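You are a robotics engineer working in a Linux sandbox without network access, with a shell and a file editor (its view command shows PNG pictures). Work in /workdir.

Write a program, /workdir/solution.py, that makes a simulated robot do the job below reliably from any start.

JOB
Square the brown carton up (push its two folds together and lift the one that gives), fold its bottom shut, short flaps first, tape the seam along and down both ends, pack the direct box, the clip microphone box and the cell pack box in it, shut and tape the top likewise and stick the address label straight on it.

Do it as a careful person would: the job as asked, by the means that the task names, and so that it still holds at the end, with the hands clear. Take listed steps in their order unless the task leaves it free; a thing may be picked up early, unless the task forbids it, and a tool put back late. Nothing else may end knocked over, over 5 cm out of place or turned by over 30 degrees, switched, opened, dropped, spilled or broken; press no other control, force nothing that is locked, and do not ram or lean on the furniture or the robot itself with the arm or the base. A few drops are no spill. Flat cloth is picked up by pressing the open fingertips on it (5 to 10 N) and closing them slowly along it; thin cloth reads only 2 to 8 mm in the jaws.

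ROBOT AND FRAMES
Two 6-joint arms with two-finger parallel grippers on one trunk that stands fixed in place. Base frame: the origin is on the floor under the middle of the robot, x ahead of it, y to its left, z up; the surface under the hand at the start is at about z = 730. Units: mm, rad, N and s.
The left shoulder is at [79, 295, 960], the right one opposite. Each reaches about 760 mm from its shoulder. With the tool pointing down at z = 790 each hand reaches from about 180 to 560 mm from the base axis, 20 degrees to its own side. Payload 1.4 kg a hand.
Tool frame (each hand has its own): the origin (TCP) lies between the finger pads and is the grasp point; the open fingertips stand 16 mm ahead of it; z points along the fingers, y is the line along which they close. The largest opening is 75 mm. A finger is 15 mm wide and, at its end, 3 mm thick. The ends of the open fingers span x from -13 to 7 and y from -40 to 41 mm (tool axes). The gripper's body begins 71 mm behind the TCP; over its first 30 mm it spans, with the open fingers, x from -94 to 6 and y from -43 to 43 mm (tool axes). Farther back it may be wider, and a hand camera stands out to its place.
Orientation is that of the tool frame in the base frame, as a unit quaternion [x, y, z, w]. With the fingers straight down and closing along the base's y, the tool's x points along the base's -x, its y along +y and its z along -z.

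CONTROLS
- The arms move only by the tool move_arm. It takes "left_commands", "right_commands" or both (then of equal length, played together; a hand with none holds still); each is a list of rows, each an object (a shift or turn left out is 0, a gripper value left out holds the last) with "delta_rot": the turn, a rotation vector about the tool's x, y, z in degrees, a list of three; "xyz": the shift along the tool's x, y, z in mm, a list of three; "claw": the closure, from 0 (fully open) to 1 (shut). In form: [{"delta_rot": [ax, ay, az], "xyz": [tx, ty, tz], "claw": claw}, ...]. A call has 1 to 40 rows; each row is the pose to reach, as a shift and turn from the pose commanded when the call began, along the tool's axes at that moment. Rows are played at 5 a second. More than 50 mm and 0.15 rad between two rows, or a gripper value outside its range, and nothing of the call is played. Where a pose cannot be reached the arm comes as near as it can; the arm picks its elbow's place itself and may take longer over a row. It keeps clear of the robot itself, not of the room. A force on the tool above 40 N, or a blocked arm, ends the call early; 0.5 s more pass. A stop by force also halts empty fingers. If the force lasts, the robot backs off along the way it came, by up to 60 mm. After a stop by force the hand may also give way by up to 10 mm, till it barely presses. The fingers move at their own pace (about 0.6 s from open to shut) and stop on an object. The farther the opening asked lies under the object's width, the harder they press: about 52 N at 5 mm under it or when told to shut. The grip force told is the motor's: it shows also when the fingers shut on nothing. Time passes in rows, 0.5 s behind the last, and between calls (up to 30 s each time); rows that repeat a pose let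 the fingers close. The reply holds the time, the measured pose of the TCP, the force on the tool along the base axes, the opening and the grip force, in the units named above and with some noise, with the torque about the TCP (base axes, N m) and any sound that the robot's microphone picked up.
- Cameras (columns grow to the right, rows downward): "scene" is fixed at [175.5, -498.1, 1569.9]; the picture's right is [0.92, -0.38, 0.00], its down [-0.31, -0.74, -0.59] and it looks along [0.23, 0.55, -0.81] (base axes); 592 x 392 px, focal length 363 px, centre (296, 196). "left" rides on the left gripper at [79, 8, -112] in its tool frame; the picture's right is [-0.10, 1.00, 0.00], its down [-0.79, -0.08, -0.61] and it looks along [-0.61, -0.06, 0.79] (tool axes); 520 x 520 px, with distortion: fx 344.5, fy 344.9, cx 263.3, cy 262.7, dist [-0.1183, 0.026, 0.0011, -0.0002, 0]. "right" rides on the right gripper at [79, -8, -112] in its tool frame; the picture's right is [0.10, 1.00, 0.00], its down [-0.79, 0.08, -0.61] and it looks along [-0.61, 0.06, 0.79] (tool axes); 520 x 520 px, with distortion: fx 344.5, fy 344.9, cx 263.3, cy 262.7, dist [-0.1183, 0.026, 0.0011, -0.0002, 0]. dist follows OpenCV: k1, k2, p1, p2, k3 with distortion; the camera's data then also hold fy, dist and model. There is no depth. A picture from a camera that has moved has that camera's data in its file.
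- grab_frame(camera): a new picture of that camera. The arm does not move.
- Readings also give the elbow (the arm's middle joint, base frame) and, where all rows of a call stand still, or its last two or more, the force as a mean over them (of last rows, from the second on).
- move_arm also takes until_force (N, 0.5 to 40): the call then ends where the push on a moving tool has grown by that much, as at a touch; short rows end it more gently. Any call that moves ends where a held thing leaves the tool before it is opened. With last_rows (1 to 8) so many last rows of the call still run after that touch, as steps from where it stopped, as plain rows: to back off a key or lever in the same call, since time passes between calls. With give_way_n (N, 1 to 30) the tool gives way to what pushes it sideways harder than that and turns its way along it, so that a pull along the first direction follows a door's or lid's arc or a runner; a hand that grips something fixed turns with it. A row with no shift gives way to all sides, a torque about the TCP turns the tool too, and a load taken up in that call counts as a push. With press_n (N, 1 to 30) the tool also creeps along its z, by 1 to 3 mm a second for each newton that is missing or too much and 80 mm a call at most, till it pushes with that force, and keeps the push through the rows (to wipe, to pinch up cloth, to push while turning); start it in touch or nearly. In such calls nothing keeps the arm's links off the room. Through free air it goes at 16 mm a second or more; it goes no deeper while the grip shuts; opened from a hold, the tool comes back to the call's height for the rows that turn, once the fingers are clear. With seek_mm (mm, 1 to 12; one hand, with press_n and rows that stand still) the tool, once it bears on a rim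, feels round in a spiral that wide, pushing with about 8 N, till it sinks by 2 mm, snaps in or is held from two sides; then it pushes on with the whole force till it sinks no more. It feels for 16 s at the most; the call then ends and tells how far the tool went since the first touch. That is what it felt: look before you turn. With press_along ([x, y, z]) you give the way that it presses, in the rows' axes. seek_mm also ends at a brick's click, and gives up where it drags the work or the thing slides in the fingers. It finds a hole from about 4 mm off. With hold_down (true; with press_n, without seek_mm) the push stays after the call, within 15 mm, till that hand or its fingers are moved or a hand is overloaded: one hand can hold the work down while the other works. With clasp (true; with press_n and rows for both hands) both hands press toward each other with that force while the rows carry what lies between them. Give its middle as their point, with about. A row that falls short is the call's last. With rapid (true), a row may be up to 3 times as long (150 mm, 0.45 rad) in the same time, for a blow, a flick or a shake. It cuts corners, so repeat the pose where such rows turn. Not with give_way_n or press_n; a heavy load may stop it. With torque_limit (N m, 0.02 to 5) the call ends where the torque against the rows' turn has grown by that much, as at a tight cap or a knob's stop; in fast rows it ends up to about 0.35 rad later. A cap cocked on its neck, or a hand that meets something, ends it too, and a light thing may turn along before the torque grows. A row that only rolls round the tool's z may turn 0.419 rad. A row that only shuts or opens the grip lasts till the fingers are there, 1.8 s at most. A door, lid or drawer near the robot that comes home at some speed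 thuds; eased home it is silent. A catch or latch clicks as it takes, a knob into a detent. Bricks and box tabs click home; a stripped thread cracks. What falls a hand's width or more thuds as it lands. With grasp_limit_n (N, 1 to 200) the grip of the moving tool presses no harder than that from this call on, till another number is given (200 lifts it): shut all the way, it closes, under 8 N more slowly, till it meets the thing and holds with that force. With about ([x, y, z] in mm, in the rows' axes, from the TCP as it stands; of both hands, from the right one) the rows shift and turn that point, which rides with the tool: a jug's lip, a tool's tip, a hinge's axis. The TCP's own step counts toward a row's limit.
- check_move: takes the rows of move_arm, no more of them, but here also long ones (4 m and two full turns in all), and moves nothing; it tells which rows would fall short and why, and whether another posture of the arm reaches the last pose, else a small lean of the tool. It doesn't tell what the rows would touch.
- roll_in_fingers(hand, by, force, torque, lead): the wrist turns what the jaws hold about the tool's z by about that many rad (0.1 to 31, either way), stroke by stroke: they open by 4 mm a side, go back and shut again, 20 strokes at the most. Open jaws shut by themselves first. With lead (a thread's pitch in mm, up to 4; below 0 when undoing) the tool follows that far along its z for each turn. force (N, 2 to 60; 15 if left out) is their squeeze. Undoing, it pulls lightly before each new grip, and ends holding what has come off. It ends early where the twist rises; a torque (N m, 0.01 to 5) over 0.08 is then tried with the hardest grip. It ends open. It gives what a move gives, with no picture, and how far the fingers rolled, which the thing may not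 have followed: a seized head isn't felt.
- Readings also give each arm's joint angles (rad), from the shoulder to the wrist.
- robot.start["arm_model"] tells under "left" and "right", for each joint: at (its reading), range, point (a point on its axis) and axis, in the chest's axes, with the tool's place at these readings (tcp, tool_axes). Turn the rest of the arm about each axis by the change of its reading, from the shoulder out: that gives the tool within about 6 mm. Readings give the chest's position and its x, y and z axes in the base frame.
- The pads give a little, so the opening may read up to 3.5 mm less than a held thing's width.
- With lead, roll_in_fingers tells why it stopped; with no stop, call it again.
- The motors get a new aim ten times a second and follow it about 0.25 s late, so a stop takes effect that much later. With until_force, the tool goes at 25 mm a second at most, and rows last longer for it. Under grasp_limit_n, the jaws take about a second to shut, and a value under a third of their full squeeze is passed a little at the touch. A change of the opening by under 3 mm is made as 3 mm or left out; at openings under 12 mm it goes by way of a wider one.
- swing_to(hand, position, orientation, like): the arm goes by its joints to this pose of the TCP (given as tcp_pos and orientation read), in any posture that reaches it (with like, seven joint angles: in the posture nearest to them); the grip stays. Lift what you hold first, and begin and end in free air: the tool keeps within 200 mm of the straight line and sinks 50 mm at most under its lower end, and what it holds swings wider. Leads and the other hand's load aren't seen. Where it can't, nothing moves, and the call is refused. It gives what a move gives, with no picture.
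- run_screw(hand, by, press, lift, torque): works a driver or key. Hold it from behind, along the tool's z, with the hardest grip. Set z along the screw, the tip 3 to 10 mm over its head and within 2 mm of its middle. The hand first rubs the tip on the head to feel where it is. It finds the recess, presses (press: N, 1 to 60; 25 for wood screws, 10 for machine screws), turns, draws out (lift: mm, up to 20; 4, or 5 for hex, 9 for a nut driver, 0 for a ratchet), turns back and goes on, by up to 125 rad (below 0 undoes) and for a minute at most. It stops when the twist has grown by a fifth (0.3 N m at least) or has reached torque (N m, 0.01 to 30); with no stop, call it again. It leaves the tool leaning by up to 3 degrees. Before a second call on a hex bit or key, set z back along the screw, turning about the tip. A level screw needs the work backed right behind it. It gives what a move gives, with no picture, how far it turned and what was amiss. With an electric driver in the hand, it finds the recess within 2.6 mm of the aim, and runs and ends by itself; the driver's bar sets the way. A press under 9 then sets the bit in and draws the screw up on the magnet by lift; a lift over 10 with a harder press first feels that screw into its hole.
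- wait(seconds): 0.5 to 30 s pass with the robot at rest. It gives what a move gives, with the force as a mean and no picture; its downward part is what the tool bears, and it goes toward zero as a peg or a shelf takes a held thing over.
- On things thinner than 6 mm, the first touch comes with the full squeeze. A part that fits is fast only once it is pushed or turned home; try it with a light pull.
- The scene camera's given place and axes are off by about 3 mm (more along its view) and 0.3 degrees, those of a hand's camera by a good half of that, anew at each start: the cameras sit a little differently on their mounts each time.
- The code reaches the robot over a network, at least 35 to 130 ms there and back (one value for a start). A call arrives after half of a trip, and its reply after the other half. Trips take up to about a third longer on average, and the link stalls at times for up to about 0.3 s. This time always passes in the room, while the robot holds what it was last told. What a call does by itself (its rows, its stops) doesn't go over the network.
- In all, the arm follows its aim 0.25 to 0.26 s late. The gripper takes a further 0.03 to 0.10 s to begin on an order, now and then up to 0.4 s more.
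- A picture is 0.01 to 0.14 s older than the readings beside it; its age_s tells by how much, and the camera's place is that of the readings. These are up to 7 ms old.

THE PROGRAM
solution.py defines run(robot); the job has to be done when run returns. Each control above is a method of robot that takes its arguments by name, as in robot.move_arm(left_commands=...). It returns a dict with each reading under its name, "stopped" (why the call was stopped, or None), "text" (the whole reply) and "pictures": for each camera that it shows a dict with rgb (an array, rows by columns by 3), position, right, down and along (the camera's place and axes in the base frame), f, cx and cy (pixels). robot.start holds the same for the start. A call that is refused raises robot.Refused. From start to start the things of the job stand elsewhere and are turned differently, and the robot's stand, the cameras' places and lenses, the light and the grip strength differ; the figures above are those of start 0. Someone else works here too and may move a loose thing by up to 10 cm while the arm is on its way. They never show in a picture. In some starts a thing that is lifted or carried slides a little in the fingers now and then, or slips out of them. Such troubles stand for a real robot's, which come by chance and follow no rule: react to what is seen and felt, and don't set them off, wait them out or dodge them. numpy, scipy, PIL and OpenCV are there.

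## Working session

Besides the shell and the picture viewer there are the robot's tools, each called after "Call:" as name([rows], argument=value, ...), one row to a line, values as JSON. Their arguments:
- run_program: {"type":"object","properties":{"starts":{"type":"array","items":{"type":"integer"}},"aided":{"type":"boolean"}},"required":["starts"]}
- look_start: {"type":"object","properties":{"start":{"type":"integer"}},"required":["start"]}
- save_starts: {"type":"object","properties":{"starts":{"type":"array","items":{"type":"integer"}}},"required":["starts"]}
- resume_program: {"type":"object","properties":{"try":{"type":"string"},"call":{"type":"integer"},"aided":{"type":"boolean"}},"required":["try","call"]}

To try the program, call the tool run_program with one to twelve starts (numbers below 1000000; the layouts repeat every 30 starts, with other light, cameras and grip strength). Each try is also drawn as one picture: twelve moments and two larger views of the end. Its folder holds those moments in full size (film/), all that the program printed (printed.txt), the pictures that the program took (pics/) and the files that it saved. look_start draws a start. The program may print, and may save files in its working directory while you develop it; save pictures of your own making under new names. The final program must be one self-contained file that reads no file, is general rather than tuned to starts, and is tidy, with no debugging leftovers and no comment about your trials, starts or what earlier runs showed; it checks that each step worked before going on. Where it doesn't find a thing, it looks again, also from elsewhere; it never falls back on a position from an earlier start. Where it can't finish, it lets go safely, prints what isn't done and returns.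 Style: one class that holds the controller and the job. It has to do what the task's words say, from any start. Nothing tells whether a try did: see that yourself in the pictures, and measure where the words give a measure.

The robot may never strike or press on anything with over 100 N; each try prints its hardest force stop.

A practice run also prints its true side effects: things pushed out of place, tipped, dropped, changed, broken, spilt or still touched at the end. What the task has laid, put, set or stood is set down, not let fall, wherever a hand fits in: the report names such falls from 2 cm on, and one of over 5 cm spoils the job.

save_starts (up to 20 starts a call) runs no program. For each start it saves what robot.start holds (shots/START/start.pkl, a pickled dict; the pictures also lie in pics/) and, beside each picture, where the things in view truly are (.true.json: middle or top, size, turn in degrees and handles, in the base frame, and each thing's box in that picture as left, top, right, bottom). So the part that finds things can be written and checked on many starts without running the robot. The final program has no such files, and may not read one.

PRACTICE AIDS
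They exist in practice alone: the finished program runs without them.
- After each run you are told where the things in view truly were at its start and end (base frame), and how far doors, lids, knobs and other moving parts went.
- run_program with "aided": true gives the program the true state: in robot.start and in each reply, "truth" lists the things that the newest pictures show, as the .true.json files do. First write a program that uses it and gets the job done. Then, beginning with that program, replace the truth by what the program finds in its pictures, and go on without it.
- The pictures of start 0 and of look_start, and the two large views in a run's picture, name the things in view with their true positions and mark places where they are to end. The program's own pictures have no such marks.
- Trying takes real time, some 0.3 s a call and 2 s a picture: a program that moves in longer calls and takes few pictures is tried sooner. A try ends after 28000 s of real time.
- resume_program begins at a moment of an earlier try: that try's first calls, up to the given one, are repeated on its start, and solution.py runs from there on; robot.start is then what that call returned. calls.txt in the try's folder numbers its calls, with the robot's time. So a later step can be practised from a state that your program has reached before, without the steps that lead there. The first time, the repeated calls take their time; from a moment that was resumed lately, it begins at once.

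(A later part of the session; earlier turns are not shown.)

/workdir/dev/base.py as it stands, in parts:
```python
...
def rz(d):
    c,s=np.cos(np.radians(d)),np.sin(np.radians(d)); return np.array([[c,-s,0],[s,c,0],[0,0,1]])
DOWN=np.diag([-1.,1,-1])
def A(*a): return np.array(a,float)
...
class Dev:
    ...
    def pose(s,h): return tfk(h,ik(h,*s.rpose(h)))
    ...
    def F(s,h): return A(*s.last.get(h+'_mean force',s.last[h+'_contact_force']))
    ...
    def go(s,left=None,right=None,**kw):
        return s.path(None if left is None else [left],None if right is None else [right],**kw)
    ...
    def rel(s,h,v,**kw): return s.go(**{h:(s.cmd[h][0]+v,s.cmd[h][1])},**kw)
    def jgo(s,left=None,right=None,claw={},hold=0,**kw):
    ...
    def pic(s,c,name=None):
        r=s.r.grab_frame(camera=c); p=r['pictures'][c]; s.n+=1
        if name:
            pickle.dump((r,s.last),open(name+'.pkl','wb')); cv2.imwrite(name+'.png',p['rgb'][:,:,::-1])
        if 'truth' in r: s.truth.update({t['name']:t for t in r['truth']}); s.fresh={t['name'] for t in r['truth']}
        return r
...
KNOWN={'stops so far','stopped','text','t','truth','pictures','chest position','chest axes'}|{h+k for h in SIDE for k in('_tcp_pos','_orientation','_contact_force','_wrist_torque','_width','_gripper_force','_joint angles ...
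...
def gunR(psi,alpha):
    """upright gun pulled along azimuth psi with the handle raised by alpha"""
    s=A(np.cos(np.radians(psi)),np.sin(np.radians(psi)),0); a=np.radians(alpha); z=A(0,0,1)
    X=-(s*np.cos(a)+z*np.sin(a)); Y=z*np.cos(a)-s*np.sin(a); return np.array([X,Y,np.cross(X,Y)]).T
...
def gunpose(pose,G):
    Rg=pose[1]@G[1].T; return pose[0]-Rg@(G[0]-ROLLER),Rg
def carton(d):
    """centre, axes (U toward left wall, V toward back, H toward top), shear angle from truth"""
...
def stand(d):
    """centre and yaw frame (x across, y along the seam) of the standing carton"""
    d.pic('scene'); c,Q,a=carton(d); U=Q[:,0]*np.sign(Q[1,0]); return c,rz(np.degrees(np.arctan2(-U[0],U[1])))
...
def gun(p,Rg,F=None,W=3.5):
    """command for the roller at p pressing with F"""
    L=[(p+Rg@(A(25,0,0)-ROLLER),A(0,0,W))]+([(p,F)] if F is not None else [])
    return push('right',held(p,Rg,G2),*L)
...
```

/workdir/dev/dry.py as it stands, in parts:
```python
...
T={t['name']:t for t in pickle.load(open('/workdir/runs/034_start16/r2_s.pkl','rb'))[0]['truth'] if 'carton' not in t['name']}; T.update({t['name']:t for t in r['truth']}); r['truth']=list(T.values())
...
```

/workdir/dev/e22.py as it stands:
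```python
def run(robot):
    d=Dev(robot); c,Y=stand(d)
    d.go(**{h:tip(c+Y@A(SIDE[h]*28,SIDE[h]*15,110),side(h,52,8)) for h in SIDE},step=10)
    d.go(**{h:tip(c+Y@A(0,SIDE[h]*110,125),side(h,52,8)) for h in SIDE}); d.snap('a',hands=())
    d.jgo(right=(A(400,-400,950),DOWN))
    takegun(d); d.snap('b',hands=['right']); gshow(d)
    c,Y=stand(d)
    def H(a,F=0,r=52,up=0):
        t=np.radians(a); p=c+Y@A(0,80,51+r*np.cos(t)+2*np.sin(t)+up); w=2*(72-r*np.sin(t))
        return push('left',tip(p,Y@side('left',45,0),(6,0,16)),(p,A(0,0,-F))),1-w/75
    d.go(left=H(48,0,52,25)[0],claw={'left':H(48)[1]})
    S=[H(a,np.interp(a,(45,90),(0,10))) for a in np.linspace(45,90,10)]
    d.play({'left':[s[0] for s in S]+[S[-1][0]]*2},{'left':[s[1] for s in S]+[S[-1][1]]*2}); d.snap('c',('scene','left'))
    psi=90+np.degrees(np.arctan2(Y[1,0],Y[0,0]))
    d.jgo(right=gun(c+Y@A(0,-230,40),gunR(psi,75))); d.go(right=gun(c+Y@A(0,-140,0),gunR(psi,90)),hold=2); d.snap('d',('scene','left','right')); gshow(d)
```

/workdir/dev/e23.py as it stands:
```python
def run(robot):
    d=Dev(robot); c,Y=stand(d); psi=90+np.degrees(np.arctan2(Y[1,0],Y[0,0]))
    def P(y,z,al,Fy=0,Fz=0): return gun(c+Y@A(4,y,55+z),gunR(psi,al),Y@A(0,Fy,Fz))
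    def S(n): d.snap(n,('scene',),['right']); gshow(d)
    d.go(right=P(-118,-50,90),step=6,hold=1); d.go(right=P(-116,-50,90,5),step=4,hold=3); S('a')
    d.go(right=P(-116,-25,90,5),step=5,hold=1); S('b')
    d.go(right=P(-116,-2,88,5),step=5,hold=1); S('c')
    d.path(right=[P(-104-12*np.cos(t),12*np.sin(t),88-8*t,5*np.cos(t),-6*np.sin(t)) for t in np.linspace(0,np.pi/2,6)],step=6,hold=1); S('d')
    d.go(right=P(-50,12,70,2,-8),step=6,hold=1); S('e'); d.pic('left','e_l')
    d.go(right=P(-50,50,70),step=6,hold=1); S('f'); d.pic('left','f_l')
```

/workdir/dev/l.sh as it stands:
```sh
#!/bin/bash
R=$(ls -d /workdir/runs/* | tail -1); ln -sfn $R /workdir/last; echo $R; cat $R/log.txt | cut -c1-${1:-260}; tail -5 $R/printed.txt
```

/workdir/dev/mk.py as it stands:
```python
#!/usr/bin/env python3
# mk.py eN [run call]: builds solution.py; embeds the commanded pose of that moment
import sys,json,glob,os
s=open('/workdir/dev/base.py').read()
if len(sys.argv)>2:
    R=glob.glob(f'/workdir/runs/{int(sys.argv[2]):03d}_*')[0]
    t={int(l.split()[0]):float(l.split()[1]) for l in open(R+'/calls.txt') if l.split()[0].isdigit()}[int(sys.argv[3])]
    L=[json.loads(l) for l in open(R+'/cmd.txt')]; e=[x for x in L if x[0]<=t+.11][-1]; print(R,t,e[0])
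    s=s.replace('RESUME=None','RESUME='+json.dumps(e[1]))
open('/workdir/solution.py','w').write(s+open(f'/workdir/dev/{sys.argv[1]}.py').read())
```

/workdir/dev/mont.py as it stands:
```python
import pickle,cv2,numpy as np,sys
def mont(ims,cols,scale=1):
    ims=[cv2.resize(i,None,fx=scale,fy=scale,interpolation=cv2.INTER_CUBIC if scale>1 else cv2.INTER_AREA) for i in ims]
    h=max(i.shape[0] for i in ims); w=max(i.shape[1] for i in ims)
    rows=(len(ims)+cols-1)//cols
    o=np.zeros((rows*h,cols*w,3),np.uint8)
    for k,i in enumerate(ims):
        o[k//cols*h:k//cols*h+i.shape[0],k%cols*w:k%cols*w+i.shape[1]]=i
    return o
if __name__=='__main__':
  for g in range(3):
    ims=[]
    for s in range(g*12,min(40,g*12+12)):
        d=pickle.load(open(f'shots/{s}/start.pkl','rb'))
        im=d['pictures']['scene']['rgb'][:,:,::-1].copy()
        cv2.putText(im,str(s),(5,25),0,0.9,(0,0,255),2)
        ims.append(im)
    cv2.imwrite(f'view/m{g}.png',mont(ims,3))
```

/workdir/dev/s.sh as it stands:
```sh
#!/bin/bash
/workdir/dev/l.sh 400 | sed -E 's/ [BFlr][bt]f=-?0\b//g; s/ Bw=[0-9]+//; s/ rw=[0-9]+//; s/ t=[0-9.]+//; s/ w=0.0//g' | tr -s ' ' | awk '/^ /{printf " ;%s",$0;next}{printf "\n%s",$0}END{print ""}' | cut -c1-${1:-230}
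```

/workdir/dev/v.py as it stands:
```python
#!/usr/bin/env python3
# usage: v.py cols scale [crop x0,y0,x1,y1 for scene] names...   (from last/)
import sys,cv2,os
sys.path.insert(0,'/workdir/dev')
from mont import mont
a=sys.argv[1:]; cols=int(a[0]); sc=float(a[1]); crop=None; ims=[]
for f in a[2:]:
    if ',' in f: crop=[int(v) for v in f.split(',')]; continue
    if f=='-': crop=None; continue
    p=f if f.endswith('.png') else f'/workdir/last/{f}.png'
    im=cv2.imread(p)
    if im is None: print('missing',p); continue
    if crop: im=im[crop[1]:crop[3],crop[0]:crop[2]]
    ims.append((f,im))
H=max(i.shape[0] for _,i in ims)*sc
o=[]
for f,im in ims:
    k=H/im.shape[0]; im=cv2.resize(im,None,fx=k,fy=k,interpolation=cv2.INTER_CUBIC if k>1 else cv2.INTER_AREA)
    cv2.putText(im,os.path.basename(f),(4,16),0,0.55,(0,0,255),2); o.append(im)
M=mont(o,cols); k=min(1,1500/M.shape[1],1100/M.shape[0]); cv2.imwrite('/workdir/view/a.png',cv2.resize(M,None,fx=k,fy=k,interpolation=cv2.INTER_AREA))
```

```bash
cd /workdir && dev/s.sh 270; dev/v.py 3 2.2 160,160,360,360 e_l f_l 260,90,440,270 b_s d_s e_s f_s 2>/dev/null
```

```text
/workdir/runs/047_start16
a n=3 | r p=[ 447 -239 1009] e=[ -1 1 -54] er=1.5 F=[-1 -0 0] ; Bbf=90 Fbf=90 lbf=90 lw=89 rbf=90 C[ 439 -108 851.] U[-0.01 1 0 ] H[-0 0 -1.] ; roller [ 454. -187. 830.] true~ [ 441. -362. 624.] al 82.9
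b n=5 | r p=[ 448 -238 1036] e=[ 1 2 -53] er=1.2 F=[-0 0 -2] ; Bbf=90 Fbf=90 lbf=90 lw=89 rbf=90 C[ 439 -108 851.] U[-0.01 1 0 ] H[-0 0 -1.] ; roller [ 457. -185. 857.] true~ [ 442. -362. 624.] al 82.6
c n=7 | r p=[ 447 -231 1060] e=[ 0 2 -53] er=1.0 F=[-0 0 -1] ; Bbf=90 Fbf=90 lbf=90 lw=89 rbf=90 C[ 439 -108 851.] U[-0.01 1 0 ] H[-0 0 -1.] ; roller [ 456. -183. 880.] true~ [ 442. -365. 622.] al 83.7
d n=9 | r p=[ 444 -198 1040] e=[ 1 1 -52] er=0.9 F=[-1 -2 -0] ; Bbf=90 Fbf=90 lbf=90 lw=89 rbf=90 C[ 439 -108 851.] U[-0.01 1 0 ] H[-0 0 -1.] ; roller [ 433. -218. 855.] true~ [ 428. -419. 609.] al 73.4
e n=11 | r p=[ 443 -120 1036] e=[ -0 0 -54] er=1.0 F=[-0 -1 0] ; Bbf=90 Fbf=90 lbf=90 lw=89 C[ 439 -107 851.] U[-0.01 1 0 ] H[-0 0 -1.] ; roller [ 433. -149. 852.] true~ [ 429. -426. 609.] al 70.7
f n=14 | r p=[ 446 -122 1097] e=[ 1 3 -55] er=1.2 F=[-0 0 -1] ; Bbf=90 Fbf=90 lbf=90 lw=89 rbf=90 C[ 439 -108 851.] U[-0.01 1 0 ] H[-0 0 -1.] ; roller [ 450. -153. 913.] true~ [ 440. -428. 609.] al 70.1
```

View /workdir/view/a.png

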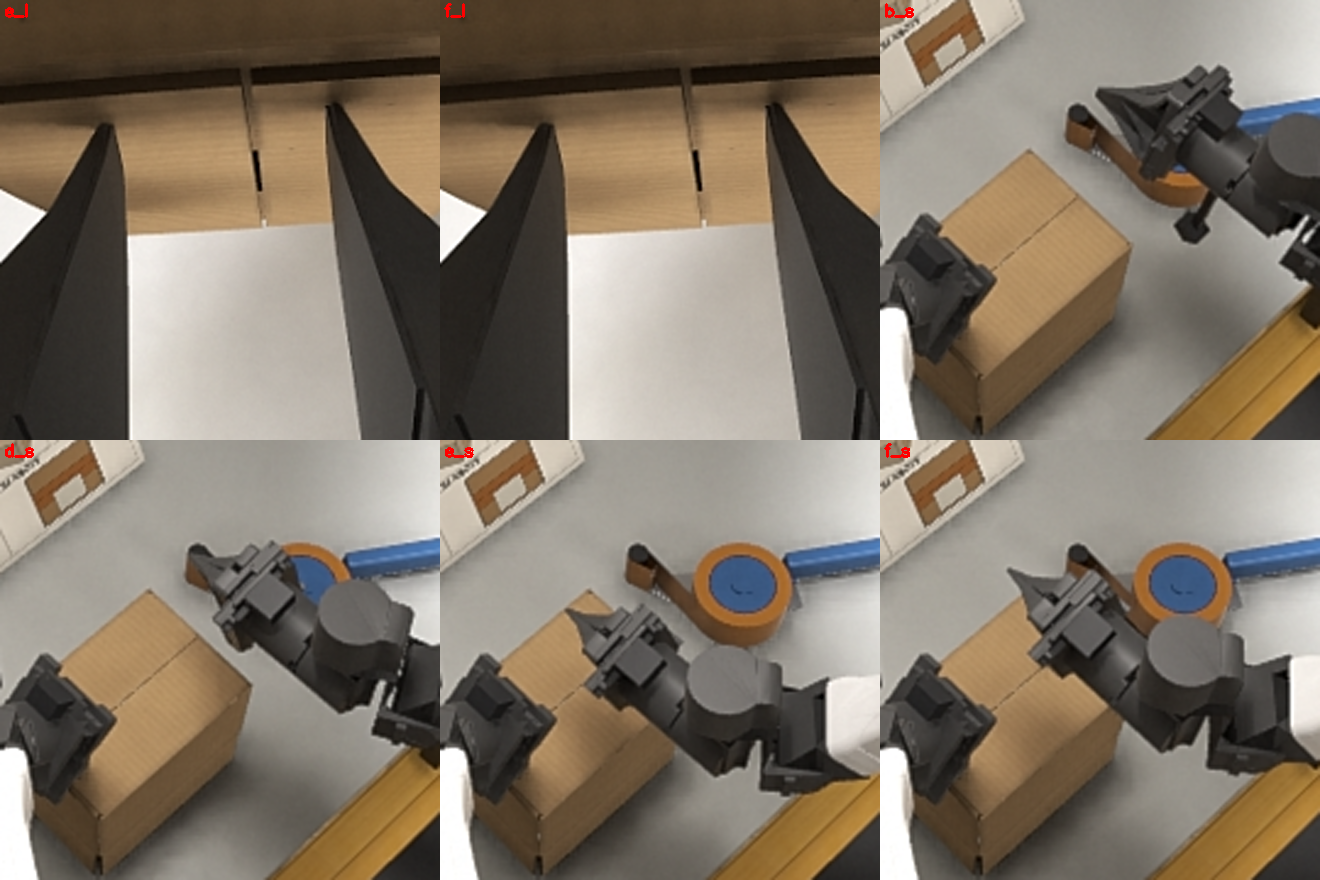

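```bash
cd /workdir && sed -n '160,176p' runs/047_start16/calls.txt; sed -n '160,172p' runs/046_start16/calls.txt; ls runs/047_start16/film runs/047_start16/pics | head -40; cat runs/047_start16/printed.txt | head; cat runs/047_start16/log.txt | head -5
```

```text
160 287.1 s move_arm
161 287.2 s grab_frame
162 287.2 s grab_frame
163 288.2 s move_arm
164 291.1 s move_arm
165 291.2 s grab_frame
166 291.3 s grab_frame
167 296.5 s move_arm
168 298.0 s move_arm
169 298.1 s grab_frame
170 298.1 s grab_frame
171 298.2 s grab_frame
172 298.3 s grab_frame
173 299.8 s move_arm
174 302.0 s move_arm
175 302.0 s grab_frame
176 304.0 s move_arm
160 287.9 s move_arm
161 287.9 s grab_frame
162 288.0 s grab_frame
163 288.9 s move_arm
164 291.9 s move_arm
165 291.9 s grab_frame
166 292.0 s grab_frame
167 297.2 s move_arm
168 298.8 s move_arm
169 298.8 s grab_frame
170 298.9 s grab_frame
171 299.0 s grab_frame
runs/047_start16/film:
00_256s.png
01_270s.png
02_286s.png
03_298s.png
04_302s.png
05_304s.png
06_304s.png
07_306s.png
08_309s.png
09_313s.png
10_316s.png
11_316s.png

runs/047_start16/pics:
209_right.json
209_right.png
210_scene.json
210_scene.png
213_scene.json
213_scene.png
215_scene.json
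215_scene.png
217_scene.json
217_scene.png
219_scene.json
219_scene.png
221_scene.json
221_scene.png
222_left.json
222_left.png
224_scene.json
224_scene.png
225_left.json
225_left.png
a n=3 t=302.0 | r p=[ 447 -239 1009] e=[ -1   1 -54] er=1.5 F=[-1 -0  0] w=0.0
    Bbf=90 Bw=91 Fbf=90 Ftf=0 lbf=90 ltf=0 lw=89 rbf=90 C[ 439 -108  851.] U[-0.01  1    0  ] H[-0  0 -1.]
    roller [ 454. -187.  830.] true~ [ 441. -362.  624.] al 82.9
b n=5 t=304.0 | r p=[ 448 -238 1036] e=[  1   2 -53] er=1.2 F=[-0  0 -2] w=0.0
    Bbf=90 Bw=91 Fbf=90 Ftf=0 lbf=90 ltf=0 lw=89 rbf=90 C[ 439 -108  851.] U[-0.01  1    0  ] H[-0  0 -1.]
```

View /workdir/runs/047_start16/film.png

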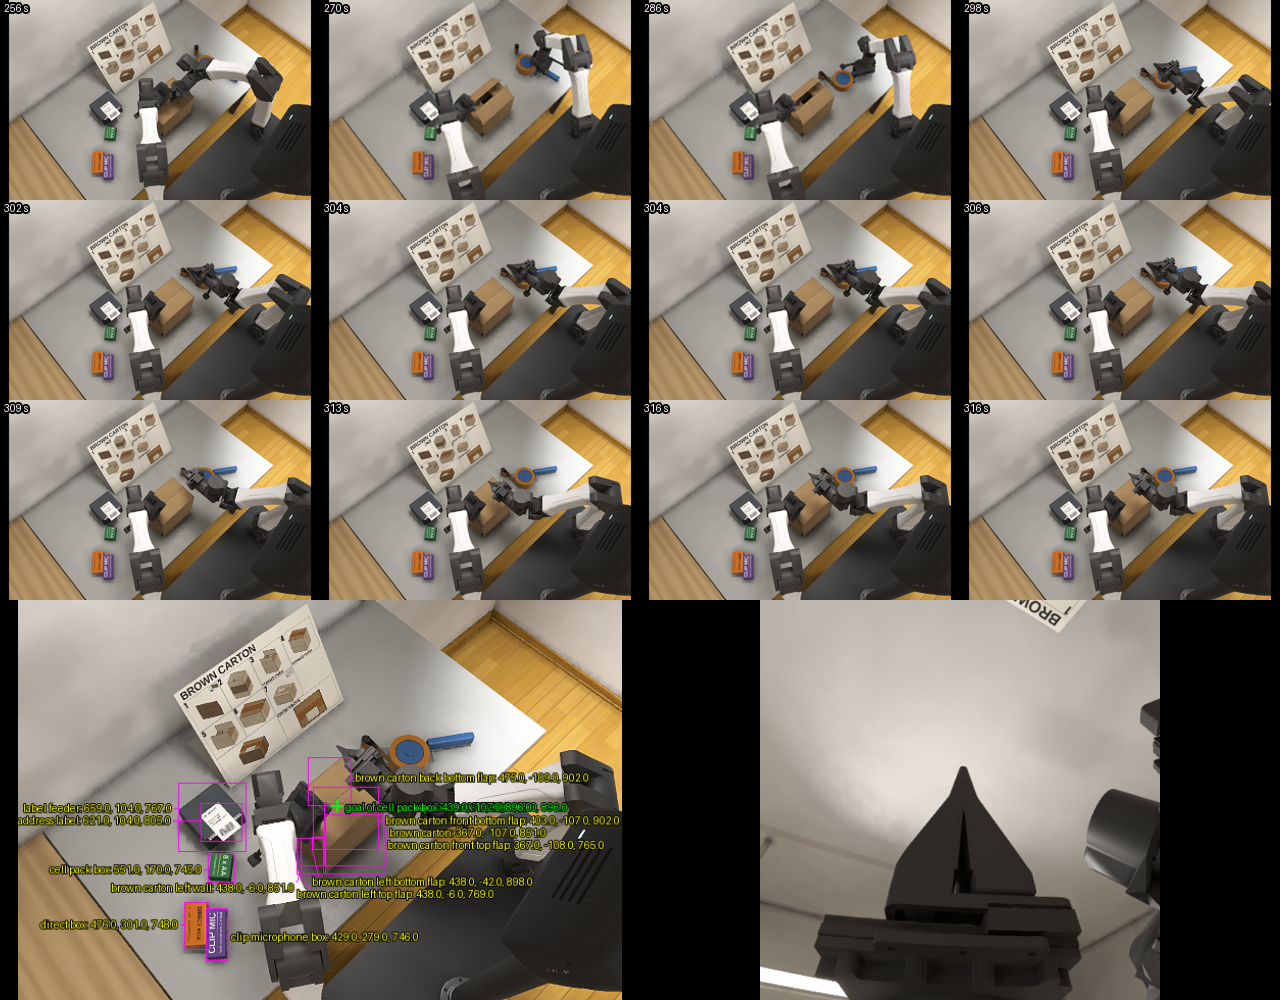

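```bash
cd /workdir
python3 - <<'E'
a=open('/workdir/dev/e22.py').read(); b=open('/workdir/dev/e23.py').read()
open('/workdir/dev/e24.py','w').write(a+'\n'.join(b.split('\n')[2:]))
E
dev/mk.py e24 45 141; dev/dry.py runs/045_start16/f100_s.pkl
```

```text
/workdir/runs/045_start16 256.0 255.9
dry ok
```

Call:
resume_program(try="045_start16", call=141, aided=true)

```text
start 16: the program ran to its end; ended at 317 s after 45 calls; force stops 0; side effects: post back bottom is still touched; post front bottom is still touched; post gun is still touched; picture: runs/048_start16/film.png
truly, at the start (base frame, mm): brown carton middle [438.0, -86.0, 732.0], turned -90.0 degrees; direct box middle [439.0, 210.0, 748.0], turned 133.0 degrees; brown carton inside top [393.0, -86.0, 803.0], turned -90.0 degrees; clip microphone box middle [405.0, 83.0, 746.0], turned -1.0 degrees; cell pack box middle [526.0, 56.0, 745.0], turned -176.0 degrees; address label middle [621.0, 104.0, 805.0], turned -90.0 degrees; brown carton front bottom flap middle [352.0, -86.0, 732.0], turned to 0.0 degrees (shut 90.0, open 0.0); brown carton left bottom flap middle [356.0, -56.0, 738.0], turned to 0.0 degrees (shut 90.0, open 0.0); brown carton back bottom flap middle [352.0, -226.0, 741.0], turned to 0.0 degrees (shut 90.0, open 0.0); brown carton left wall middle [438.0, -56.0, 738.0], turned to 2.0 degrees (shut 90.0, open 0.0); brown carton back wall middle [438.0, -226.0, 741.0], turned to 178.0 degrees (shut 90.0, open 0.0); brown carton left top flap middle [520.0, -56.0, 738.0], turned to 0.0 degrees (shut 90.0, open 0.0); brown carton front top flap middle [524.0, -86.0, 732.0], turned to 0.0 degrees (shut 90.0, open 0.0); brown carton back top flap middle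 [524.0, -226.0, 741.0], turned to 0.0 degrees (shut 90.0, open 0.0); blue tape gun middle [462.0, -472.0, 759.0], turned 10.0 degrees; label feeder middle [659.0, 104.0, 767.0], turned -90.0 degrees
truly, at the end (base frame, mm): brown carton middle [363.0, -97.0, 851.0], turned -93.0 degrees; direct box middle [476.0, 301.0, 748.0], turned 141.0 degrees; brown carton inside top [435.0, -101.0, 896.0], turned -93.0 degrees; clip microphone box middle [429.0, 279.0, 746.0], turned -39.0 degrees; cell pack box middle [551.0, 170.0, 745.0], turned 134.0 degrees; address label middle [621.0, 104.0, 805.0], turned -90.0 degrees; brown carton left bottom flap middle [438.0, -36.0, 898.0], turned to 90.0 degrees (shut 90.0, open 0.0); blue tape gun middle [437.0, -155.0, 1107.0], turned -88.0 degrees; brown carton left wall middle [440.0, 0.0, 851.0], turned to 88.8 degrees (shut 90.0, open 0.0); brown carton front bottom flap middle [399.0, -99.0, 902.0], turned to 90.0 degrees (shut 90.0, open 0.0); brown carton back bottom flap middle [471.0, -105.0, 902.0], turned to 90.3 degrees (shut 90.0, open 0.0); brown carton back wall middle [507.0, -107.0, 851.0], turned to 91.2 degrees (shut 90.0, open 0.0); brown carton left top flap middle [440.0, 0.0, 769.0], turned to -0.0 degrees (shut 90.0, open 0.0); brown carton right bottom flap middle [432.0, -168.0, 898.0], turned to 90.0 degrees (shut 90.0, open 0.0); brown carton front top flap middle [363.0, -97.0, 765.0], turned to -0.6 degrees (shut 90.0, open 0.0); brown carton right wall middle [430.0, -204.0, 851.0], turned to 88.8 degrees (shut 90.0, open 0.0)
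truly, parts that move: brown carton front bottom flap turns from 90 (shut) to 0 (open) degrees: 0 at the start, 0 to 90.3 on the way, 90 at the end; brown carton left bottom flap turns from 90 (shut) to 0 (open) degrees: 0 at the start, 0 to 90 on the way, 90 at the end; brown carton back bottom flap turns from 90 (shut) to 0 (open) degrees: 0 at the start, 0 to 90.3 on the way, 90.3 at the end; brown carton left wall turns from 90 (shut) to 0 (open) degrees: 2 at the start, 2 to 88.9 on the way, 88.8 at the end; brown carton back wall turns from 90 (shut) to 0 (open) degrees: 178 at the start, 91.1 to 178 on the way, 91.2 at the end; brown carton left top flap turns from 90 (shut) to 0 (open) degrees: 0 at the start, 0 to 0 on the way, -0 at the end; brown carton front top flap turns from 90 (shut) to 0 (open) degrees: 0 at the start, -0.6 to 0.8 on the way, -0.6 at the end; brown carton back top flap turns from 90 (shut) to 0 (open) degrees: 0 at the start, 0 to 0.5 on the way, 0.3 at the end
```

```bash
cd /workdir && dev/s.sh 290 | sed -E 's/; Bbf.*H\[[^]]*\]//' ; dev/v.py 3 2.2 160,160,360,360 e_l f_l 260,90,440,270 b_s d_s e_s f_s 2>/dev/null
```

```text
/workdir/runs/048_start16
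a n=3 
[ 434.22 -410.07 759. ] 60.89102588255055 [434.0, -410.0, 759.0] 60.0
b n=19 | r p=[ 429 -457 876] e=[-3 -6 -5] er=2.1 F=[-0 0 -6] w=21.8  ; roller [ 550. -315. 877.] true~ [ 547. -315. 878.] al 0.4
c n=23 | l p=[433 -16 915] e=[ 8 -12 15] er=5.2 F=[-1 1 11] w=40.5 | r p=[ 428 -457 876] e=[-3 -6 -4] er=2.2 F=[ 2 -1 -4] w=21.8 
d n=27 | l p=[433 -16 915] e=[ 8 -12 15] er=5.1 F=[-1 0 10] w=40.5 | r p=[ 441 -281 1034] e=[ -3 0 -20] er=4.8 F=[-0 -0 -3] w=21.8  ; roller [ 437. -247. 851.] true~ [ 432. -246. 851.] al 89.5
EXTRA {'heard': 'rip'}
a n=32 | r p=[ 444 -256 1039] e=[ -3 -16 -25] er=8.8 F=[-0 -4 -4] w=21.8  ; roller [ 441. -220. 856.] true~ [ 436. -222. 855.] al 89.0
EXTRA {'heard': 'rip'}
b n=34 | r p=[ 445 -255 1062] e=[ -2 -15 -27] er=8.9 F=[ 1 -4 -5] w=21.8  ; roller [ 441. -218. 879.] true~ [ 435. -221. 879.] al 88.7
EXTRA {'heard': 'rip'}
c n=36 | r p=[ 445 -249 1086] e=[ -2 -15 -27] er=8.7 F=[ 1 -4 -5] w=21.8  ; roller [ 441. -217. 902.] true~ [ 434. -221. 902.] al 89.3
EXTRA {'heard': 'rip'}
d n=38 | r p=[ 441 -201 1080] e=[ -2 -1 -12] er=2.5 F=[-1 -1 -4] w=21.8  ; roller [ 423. -221. 895.] true~ [ 418. -222. 897.] al 72.6
e n=40 | r p=[ 436 -146 1066] e=[ -7 -25 -23] er=13.8 F=[-1 -8 -6] w=21.8  ; roller [ 408. -209. 893.] true~ [ 403. -212. 895.] al 58.8
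f n=43 | r p=[ 445 -124 1139] e=[ -1 2 -13] er=2.6 F=[-2 -2 -6] w=21.8  ; roller [ 443. -156. 955.] true~ [ 437. -156. 957.] al 69.9
```

View /workdir/view/a.png

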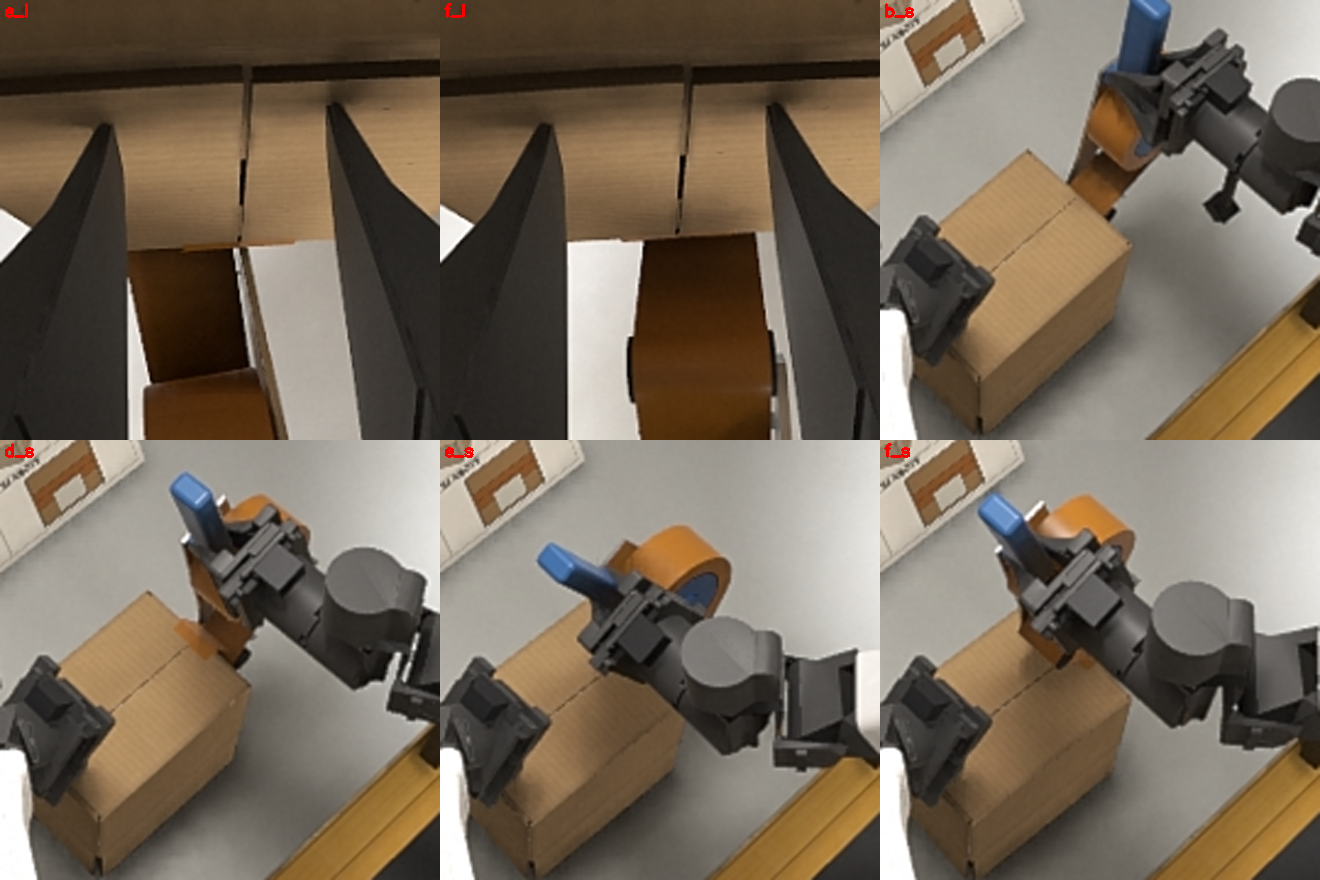

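```bash
cd /workdir
cat >> dev/base.py <<'E'
class Tape:
    def __init__(s,d):
        s.d=d; s.c,s.Y=stand(d); s.top=s.c+A(0,0,55); s.psi=90+np.degrees(np.arctan2(s.Y[1,0],s.Y[0,0])); s.corr=A(0,0,0)
    def where(s):
        r,Rg=gunpose(s.d.pose('right'),G2); return s.Y.T@(r-s.top),np.degrees(np.arctan2(-Rg[2,0],-(s.Y.T@Rg)[1,0]))
    def to(s,y,z,al,Fy=0,Fz=0,n=1,step=8,tag=None):
        p=A(3,y,z); F=A(0,Fy,Fz)
        for k in range(n):
            r=s.d.go(right=gun(s.top+s.Y@(p+s.corr),gunR(s.psi,al),s.Y@F),step=step,hold=1)
            e=p-s.where()[0]
            if Fy: e[1]=0
            if Fz: e[2]=0
            s.corr+=np.clip(.6*e,-6,6)
        w=s.where(); s.d.pic('scene',tag and tag+'_s'); k=carton(s.d); T=s.d.truth
        print(f"{tag or ''} {y} {z} -> {w[0].round(0)} al{w[1]:.0f} corr{s.corr.round(0)} F{s.d.F('right').round(0)} {r.get('heard','')} C{k[0].round(0)} H{k[1][:2,2]}".replace('. ',' ').replace('.]',']'),*[f"{T['brown carton '+f+' bottom flap']['now']:.0f}" for f in('front','back')])
KNOWN.add('heard')
E
cat > dev/e25.py <<'E'
def run(robot):
    d=Dev(robot); t=Tape(d)
    t.to(-116,-2,88,1); t.to(-116,8,86); t.to(-108,18,82); t.to(-98,16,78,tag='a')
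    t.to(-98,12,75,0,-3); t.to(-98,12,75,0,-7,tag='b')
    for y in(-80,-60,-40): t.to(y,12,70,0,-7)
    d.pic('left','b_l')
    d.rel('left',A(0,15,50),step=8); t.to(-40,12,70,0,-7,tag='c'); d.pic('left','c_l')
    d.rel('left',A(0,100,30)); d.jgo(left=(A(300,420,1000),rz(20)@DOWN))
    for y in(-10,20,50,75,96): t.to(y,12,np.interp(y,(-40,96),(70,50)),0,-7,tag='d')
    t.to(100,13,48); t.to(119,14,46); t.to(120,-5,45,tag='e'); t.to(116,-8,45,-2)
    for z in(-25,-40,-55): t.to(116,z,45,-2,tag='f')
    for al in(55,65,75,85): t.to(116,-55,al,-2,tag=f'g{al}')
    t.to(150,-55,85,tag='h')
E
sed -n 172,180p runs/048_start16/calls.txt; dev/mk.py e25 48 177; dev/dry.py runs/048_start16/c_s.pkl
```

```text
172 300.4 s move_arm
173 302.6 s move_arm
174 302.7 s grab_frame
175 304.6 s move_arm
176 304.7 s grab_frame
177 306.7 s move_arm
178 306.7 s grab_frame
179 309.7 s move_arm
180 309.7 s grab_frame
/workdir/runs/048_start16 306.7 306.7
dry ok
```

Call:
resume_program(try="048_start16", call=177, aided=true)

```text
start 16: the program ran to its end; ended at 356 s after 60 calls; force stops 0; side effects: post gun is still touched; picture: runs/049_start16/film.png
truly, at the start (base frame, mm): brown carton middle [438.0, -86.0, 732.0], turned -90.0 degrees; direct box middle [439.0, 210.0, 748.0], turned 133.0 degrees; brown carton inside top [393.0, -86.0, 803.0], turned -90.0 degrees; clip microphone box middle [405.0, 83.0, 746.0], turned -1.0 degrees; cell pack box middle [526.0, 56.0, 745.0], turned -176.0 degrees; address label middle [621.0, 104.0, 805.0], turned -90.0 degrees; brown carton front bottom flap middle [352.0, -86.0, 732.0], turned to 0.0 degrees (shut 90.0, open 0.0); brown carton left bottom flap middle [356.0, -56.0, 738.0], turned to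 0.0 degrees (shut 90.0, open 0.0); brown carton back bottom flap middle [352.0, -226.0, 741.0], turned to 0.0 degrees (shut 90.0, open 0.0); brown carton left wall middle [438.0, -56.0, 738.0], turned to 2.0 degrees (shut 90.0, open 0.0); brown carton back wall middle [438.0, -226.0, 741.0], turned to 178.0 degrees (shut 90.0, open 0.0); brown carton left top flap middle [520.0, -56.0, 738.0], turned to 0.0 degrees (shut 90.0, open 0.0); brown carton front top flap middle [524.0, -86.0, 732.0], turned to 0.0 degrees (shut 90.0, open 0.0); brown carton back top flap middle [524.0, -226.0, 741.0], turned to 0.0 degrees (shut 90.0, open 0.0); blue tape gun middle [462.0, -472.0, 759.0], turned 10.0 degrees; label feeder middle [659.0, 104.0, 767.0], turned -90.0 degrees
truly, at the end (base frame, mm): brown carton middle [341.0, 148.0, 858.0], turned -87.0 degrees; direct box middle [478.0, 303.0, 748.0], turned 140.0 degrees; brown carton inside top [413.0, 155.0, 902.0], turned -87.0 degrees; clip microphone box middle [412.0, 297.0, 746.0], turned -40.0 degrees; cell pack box middle [551.0, 170.0, 745.0], turned 134.0 degrees; address label middle [621.0, 104.0, 805.0], turned -90.0 degrees; blue tape gun middle [442.0, 2.0, 1003.0], turned -87.0 degrees; brown carton right bottom flap middle [418.0, 86.0, 909.0], turned to 89.7 degrees (shut 90.0, open 0.0); brown carton right wall middle [419.0, 47.0, 865.0], turned to 87.3 degrees (shut 90.0, open 0.0); brown carton back bottom flap middle [449.0, 151.0, 909.0], turned to 89.9 degrees (shut 90.0, open 0.0); brown carton front bottom flap middle [377.0, 153.0, 909.0], turned to 89.8 degrees (shut 90.0, open 0.0); brown carton back wall middle [485.0, 150.0, 858.0], turned to 92.7 degrees (shut 90.0, open 0.0); brown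 carton left bottom flap middle [407.0, 218.0, 900.0], turned to 89.7 degrees (shut 90.0, open 0.0); brown carton left wall middle [407.0, 250.0, 851.0], turned to 87.3 degrees (shut 90.0, open 0.0); brown carton front top flap middle [341.0, 142.0, 772.0], turned to -0.1 degrees (shut 90.0, open 0.0); label feeder middle [659.0, 104.0, 767.0], turned -90.0 degrees
truly, parts that move: brown carton front bottom flap turns from 90 (shut) to 0 (open) degrees: 0 at the start, 0 to 90.3 on the way, 89.8 at the end; brown carton left bottom flap turns from 90 (shut) to 0 (open) degrees: 0 at the start, 0 to 90 on the way, 89.7 at the end; brown carton back bottom flap turns from 90 (shut) to 0 (open) degrees: 0 at the start, 0 to 90.3 on the way, 89.9 at the end; brown carton left wall turns from 90 (shut) to 0 (open) degrees: 2 at the start, 2 to 88.9 on the way, 87.3 at the end; brown carton back wall turns from 90 (shut) to 0 (open) degrees: 178 at the start, 91.1 to 178 on the way, 92.7 at the end; brown carton left top flap turns from 90 (shut) to 0 (open) degrees: 0 at the start, 0 to 1.8 on the way, 1.8 at the end; brown carton front top flap turns from 90 (shut) to 0 (open) degrees: 0 at the start, -1.5 to 0.8 on the way, -0.1 at the end; brown carton back top flap turns from 90 (shut) to 0 (open) degrees: 0 at the start, 0 to 2.6 on the way, 2.6 at the end
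```

```bash
cd /workdir && dev/l.sh 150 | tr -s ' '; dev/v.py 3 1.7 200,60,460,300 c_s d_s e_s f_s g75_s h_s 2>/dev/null
```

```text
/workdir/runs/049_start16
 -116 -2 -> [ 3 -113 -3] al89 corr[0 0 1] F[ 1 -1 -4] C[ 439 -107 852] H[-0 -0.01] 90 90
 -116 8 -> [ 3 -115 7] al86 corr[ 0 -1 1] F[ 0 -0 -5] C[ 439 -107 852] H[-0 -0.01] 90 90
 -108 18 -> [ 3 -107 19] al82 corr[ 0 -2 0] F[ 0 -0 -4] C[ 439 -107 852] H[-0 -0] 90 90
a -98 16 -> [ 2 -97 16] al78 corr[ 1 -2 1] F[-1 -2 -4] C[ 439 -107 852] H[-0 -0] 90 90
 -98 12 -> [ -4 -102 6] al74 corr[5 1 1] F[-1 -2 -1] C[ 439 -108 851] H[-0 0] 90 90
b -98 12 -> [ -20 -116 -15] al71 corr[11 7 1] F[ 1 0 -4] rip C[ 439 -108 851] H[-0 0] 90 90
 -80 12 -> [ -19 -114 -13] al62 corr[17 13 1] F[-1 -5 -4] C[ 439 -107 852] H[-0 -0] 90 90
 -60 12 -> [ -15 -107 -10] al58 corr[23 19 1] F[-1 -9 -4] C[ 439 -103 855] H[-0 -0.04] 90 90
 -40 12 -> [ -13 -100 -4] al54 corr[29 25 1] F[ -4 -12 -4] C[441 -99 857] H[-0 -0.06] 90 90
c -40 12 -> [ 13 -27 -9] al67 corr[23 19 1] F[ 0 -1 -3] C[441 -19 851] H[-0 0] 90 90
d -10 12 -> [12 2 -6] al64 corr[18 13 1] F[ 1 -0 -4] C[442 8 851] H[-0 0] 90 90
d 20 12 -> [11 28 -4] al60 corr[13 8 1] F[-1 -2 -5] C[441 32 851] H[-0 0] 90 90
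d 50 12 -> [ 9 58 -3] al57 corr[10 3 1] F[-1 -2 -4] C[439 60 851] H[-0 0] 90 90
d 75 12 -> [ 8 82 -2] al54 corr[ 7 -1 1] F[ 0 -1 -3] C[438 84 851] H[-0 0] 90 90
d 96 12 -> [ 5 100 -2] al52 corr[ 5 -3 1] F[-1 -2 -4] C[436 102 851] H[-0.01 0 ] 90 90
 100 13 -> [ 9 98 14] al48 corr[ 2 -2 -0] F[-1 -2 -3] C[436 102 851] H[-0.01 0 ] 90 90
 119 14 -> [ 7 119 14] al47 corr[-1 -2 -0] F[-0 -2 -4] C[436 102 851] H[-0.01 0 ] 90 90
e 120 -5 -> [ 5 113 5] al43 corr[-2 2 -6] F[ 0 -1 -1] C[436 102 851] H[-0.01 0 ] 90 90
 116 -8 -> [-3 98 -6] al40 corr[ 2 2 -7] F[ 0 -1 -3] C[435 106 851] H[-0 0] 90 90
f 116 -25 -> [ 1 100 -25] al41 corr[ 3 2 -7] F[-0 -0 -3] snap C[435 117 851] H[-0 0] 90 90
f 116 -40 -> [ 1 97 -37] al40 corr[ 4 2 -9] F[-1 -2 -2] C[435 123 851] H[-0 0] 90 90
f 116 -55 -> [ 2 89 -46] al38 corr[ 5 2 -14] F[-0 -3 2] C[435 124 851] H[-0 0] 90 90
g55 116 -55 -> [ 4 99 -67] al51 corr[ 5 2 -8] F[-0 2 -5] C[427 134 851] H[-0 0] 90 90
g65 116 -55 -> [ 4 100 -63] al61 corr[ 4 2 -3] F[ 2 2 -5] C[427 134 851] H[-0 0] 90 90
g75 116 -55 -> [ 4 97 -62] al71 corr[3 2 1] F[ 0 -0 -5] C[427 134 851] H[-0 0] 90 90
g85 116 -55 -> [ 3 98 -60] al81 corr[3 2 4] F[ 1 1 -4] C[427 134 851] H[-0 0] 90 90
h 150 -55 -> [ 6 143 -53] al83 corr[1 6 3] F[-1 -2 -4] C[413 149 858] H[-0 -0.07] 90 90
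```

View /workdir/view/a.png

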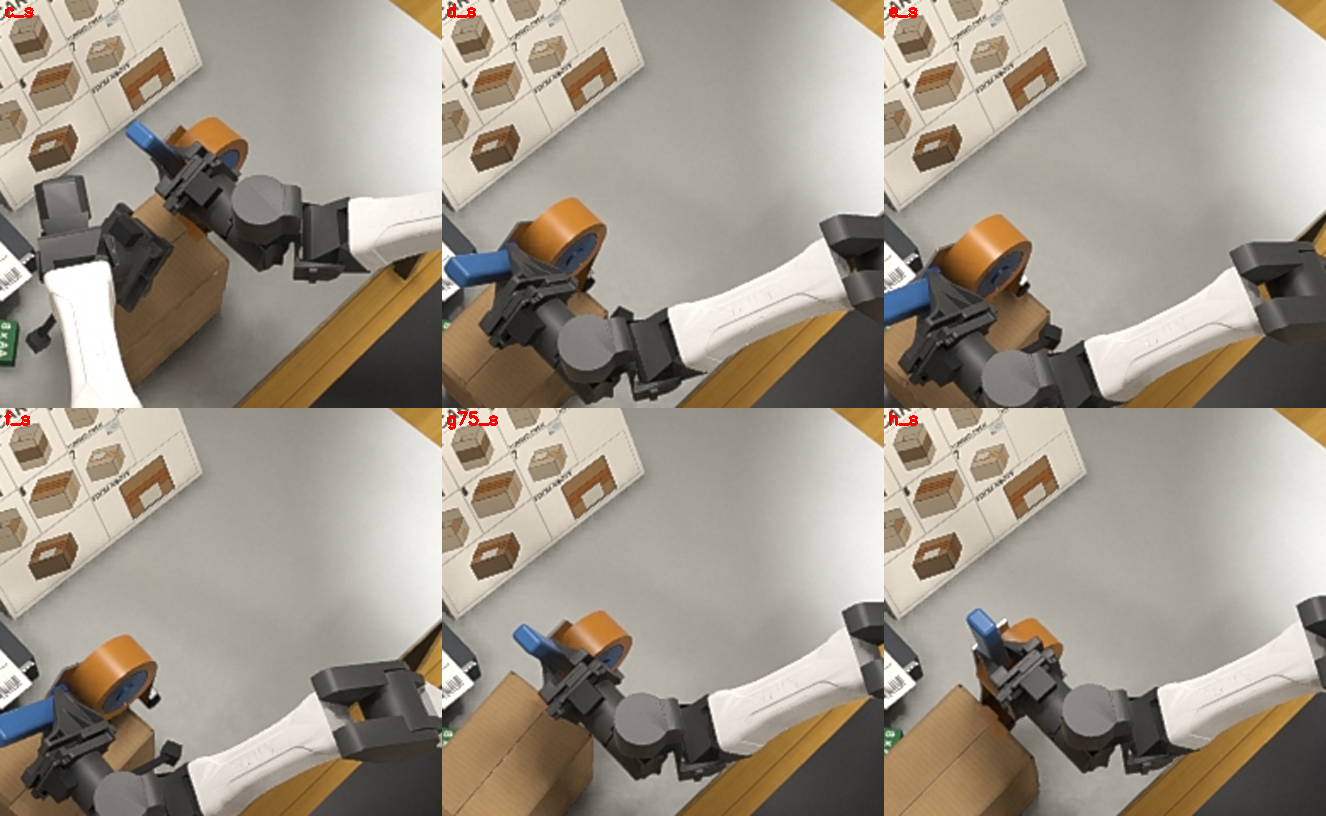

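```bash
cd /workdir
cat > dev/e25.py <<'E'
def run(robot):
    d=Dev(robot); t=Tape(d)
    t.to(-116,-2,88,1); t.to(-116,8,86); t.to(-106,20,82); t.to(-86,18,76,n=2,tag='a')
    t.to(-86,12,75,1,-2); t.to(-84,12,75,1,-5); t.to(-80,12,73,1,-7,tag='b')
    for y in(-60,-40): t.to(y,12,70,1,-7)
    d.pic('left','b_l')
    d.rel('left',A(0,15,50),step=8); t.to(-40,12,70,1,-7,tag='c'); d.pic('left','c_l')
    d.rel('left',A(0,100,30)); d.jgo(left=(A(300,420,1000),rz(20)@DOWN))
    for y in(-10,20,50,75,90): t.to(y,12,np.interp(y,(-40,96),(70,50)),1,-7,tag='d')
    t.to(94,13,48,1); t.to(120,14,46,1); t.to(122,-5,45,tag='e'); t.to(116,-8,45,-2)
    for z in(-25,-40,-55): t.to(116,z,45,-2,tag='f')
    for al in(55,65,75,85): t.to(116,-55,al,-2,tag=f'g{al}')
    t.to(150,-55,85,tag='h')
E
dev/mk.py e25 48 177; dev/dry.py runs/048_start16/c_s.pkl
```

```text
/workdir/runs/048_start16 306.7 306.7
dry ok
```

Call:
resume_program(try="048_start16", call=177, aided=true)

```text
start 16: the program ran to its end; ended at 357 s after 61 calls; force stops 0; side effects: post gun is still touched; picture: runs/050_start16/film.png
truly, at the start (base frame, mm): brown carton middle [438.0, -86.0, 732.0], turned -90.0 degrees; direct box middle [439.0, 210.0, 748.0], turned 133.0 degrees; brown carton inside top [393.0, -86.0, 803.0], turned -90.0 degrees; clip microphone box middle [405.0, 83.0, 746.0], turned -1.0 degrees; cell pack box middle [526.0, 56.0, 745.0], turned -176.0 degrees; address label middle [621.0, 104.0, 805.0], turned -90.0 degrees; brown carton front bottom flap middle [352.0, -86.0, 732.0], turned to 0.0 degrees (shut 90.0, open 0.0); brown carton left bottom flap middle [356.0, -56.0, 738.0], turned to 0.0 degrees (shut 90.0, open 0.0); brown carton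 back bottom flap middle [352.0, -226.0, 741.0], turned to 0.0 degrees (shut 90.0, open 0.0); brown carton left wall middle [438.0, -56.0, 738.0], turned to 2.0 degrees (shut 90.0, open 0.0); brown carton back wall middle [438.0, -226.0, 741.0], turned to 178.0 degrees (shut 90.0, open 0.0); brown carton left top flap middle [520.0, -56.0, 738.0], turned to 0.0 degrees (shut 90.0, open 0.0); brown carton front top flap middle [524.0, -86.0, 732.0], turned to 0.0 degrees (shut 90.0, open 0.0); brown carton back top flap middle [524.0, -226.0, 741.0], turned to 0.0 degrees (shut 90.0, open 0.0); blue tape gun middle [462.0, -472.0, 759.0], turned 10.0 degrees; label feeder middle [659.0, 104.0, 767.0], turned -90.0 degrees
truly, at the end (base frame, mm): brown carton middle [367.0, -156.0, 851.0], turned -89.0 degrees; direct box middle [476.0, 301.0, 748.0], turned 141.0 degrees; brown carton inside top [438.0, -155.0, 896.0], turned -89.0 degrees; clip microphone box middle [429.0, 279.0, 746.0], turned -39.0 degrees; cell pack box middle [551.0, 170.0, 745.0], turned 134.0 degrees; address label middle [621.0, 104.0, 805.0], turned -90.0 degrees; blue tape gun middle [440.0, 4.0, 1002.0], turned -83.0 degrees; brown carton left bottom flap middle [437.0, -90.0, 898.0], turned to 90.0 degrees (shut 90.0, open 0.0); brown carton left wall middle [437.0, -55.0, 851.0], turned to 88.8 degrees (shut 90.0, open 0.0); brown carton back bottom flap middle [475.0, -157.0, 902.0], turned to 90.3 degrees (shut 90.0, open 0.0); brown carton front bottom flap middle [402.0, -156.0, 902.0], turned to 90.1 degrees (shut 90.0, open 0.0); brown carton back wall middle [510.0, -156.0, 851.0], turned to 91.2 degrees (shut 90.0, open 0.0); brown carton left top flap middle [437.0, -55.0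, 769.0], turned to 0.0 degrees (shut 90.0, open 0.0); brown carton right bottom flap middle [441.0, -223.0, 898.0], turned to 90.0 degrees (shut 90.0, open 0.0); brown carton back top flap middle [510.0, -156.0, 765.0], turned to 0.8 degrees (shut 90.0, open 0.0); brown carton front top flap middle [367.0, -156.0, 765.0], turned to 0.2 degrees (shut 90.0, open 0.0)
truly, parts that move: brown carton front bottom flap turns from 90 (shut) to 0 (open) degrees: 0 at the start, 0 to 90.2 on the way, 90.1 at the end; brown carton left bottom flap turns from 90 (shut) to 0 (open) degrees: 0 at the start, 0 to 90 on the way, 90 at the end; brown carton back bottom flap turns from 90 (shut) to 0 (open) degrees: 0 at the start, 0 to 90.3 on the way, 90.3 at the end; brown carton left wall turns from 90 (shut) to 0 (open) degrees: 2 at the start, 2 to 88.9 on the way, 88.8 at the end; brown carton back wall turns from 90 (shut) to 0 (open) degrees: 178 at the start, 91.1 to 178 on the way, 91.2 at the end; brown carton left top flap turns from 90 (shut) to 0 (open) degrees: 0 at the start, 0 to 0 on the way, 0 at the end; brown carton front top flap turns from 90 (shut) to 0 (open) degrees: 0 at the start, 0 to 0.2 on the way, 0.2 at the end; brown carton back top flap turns from 90 (shut) to 0 (open) degrees: 0 at the start, 0 to 0.8 on the way, 0.8 at the end
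```

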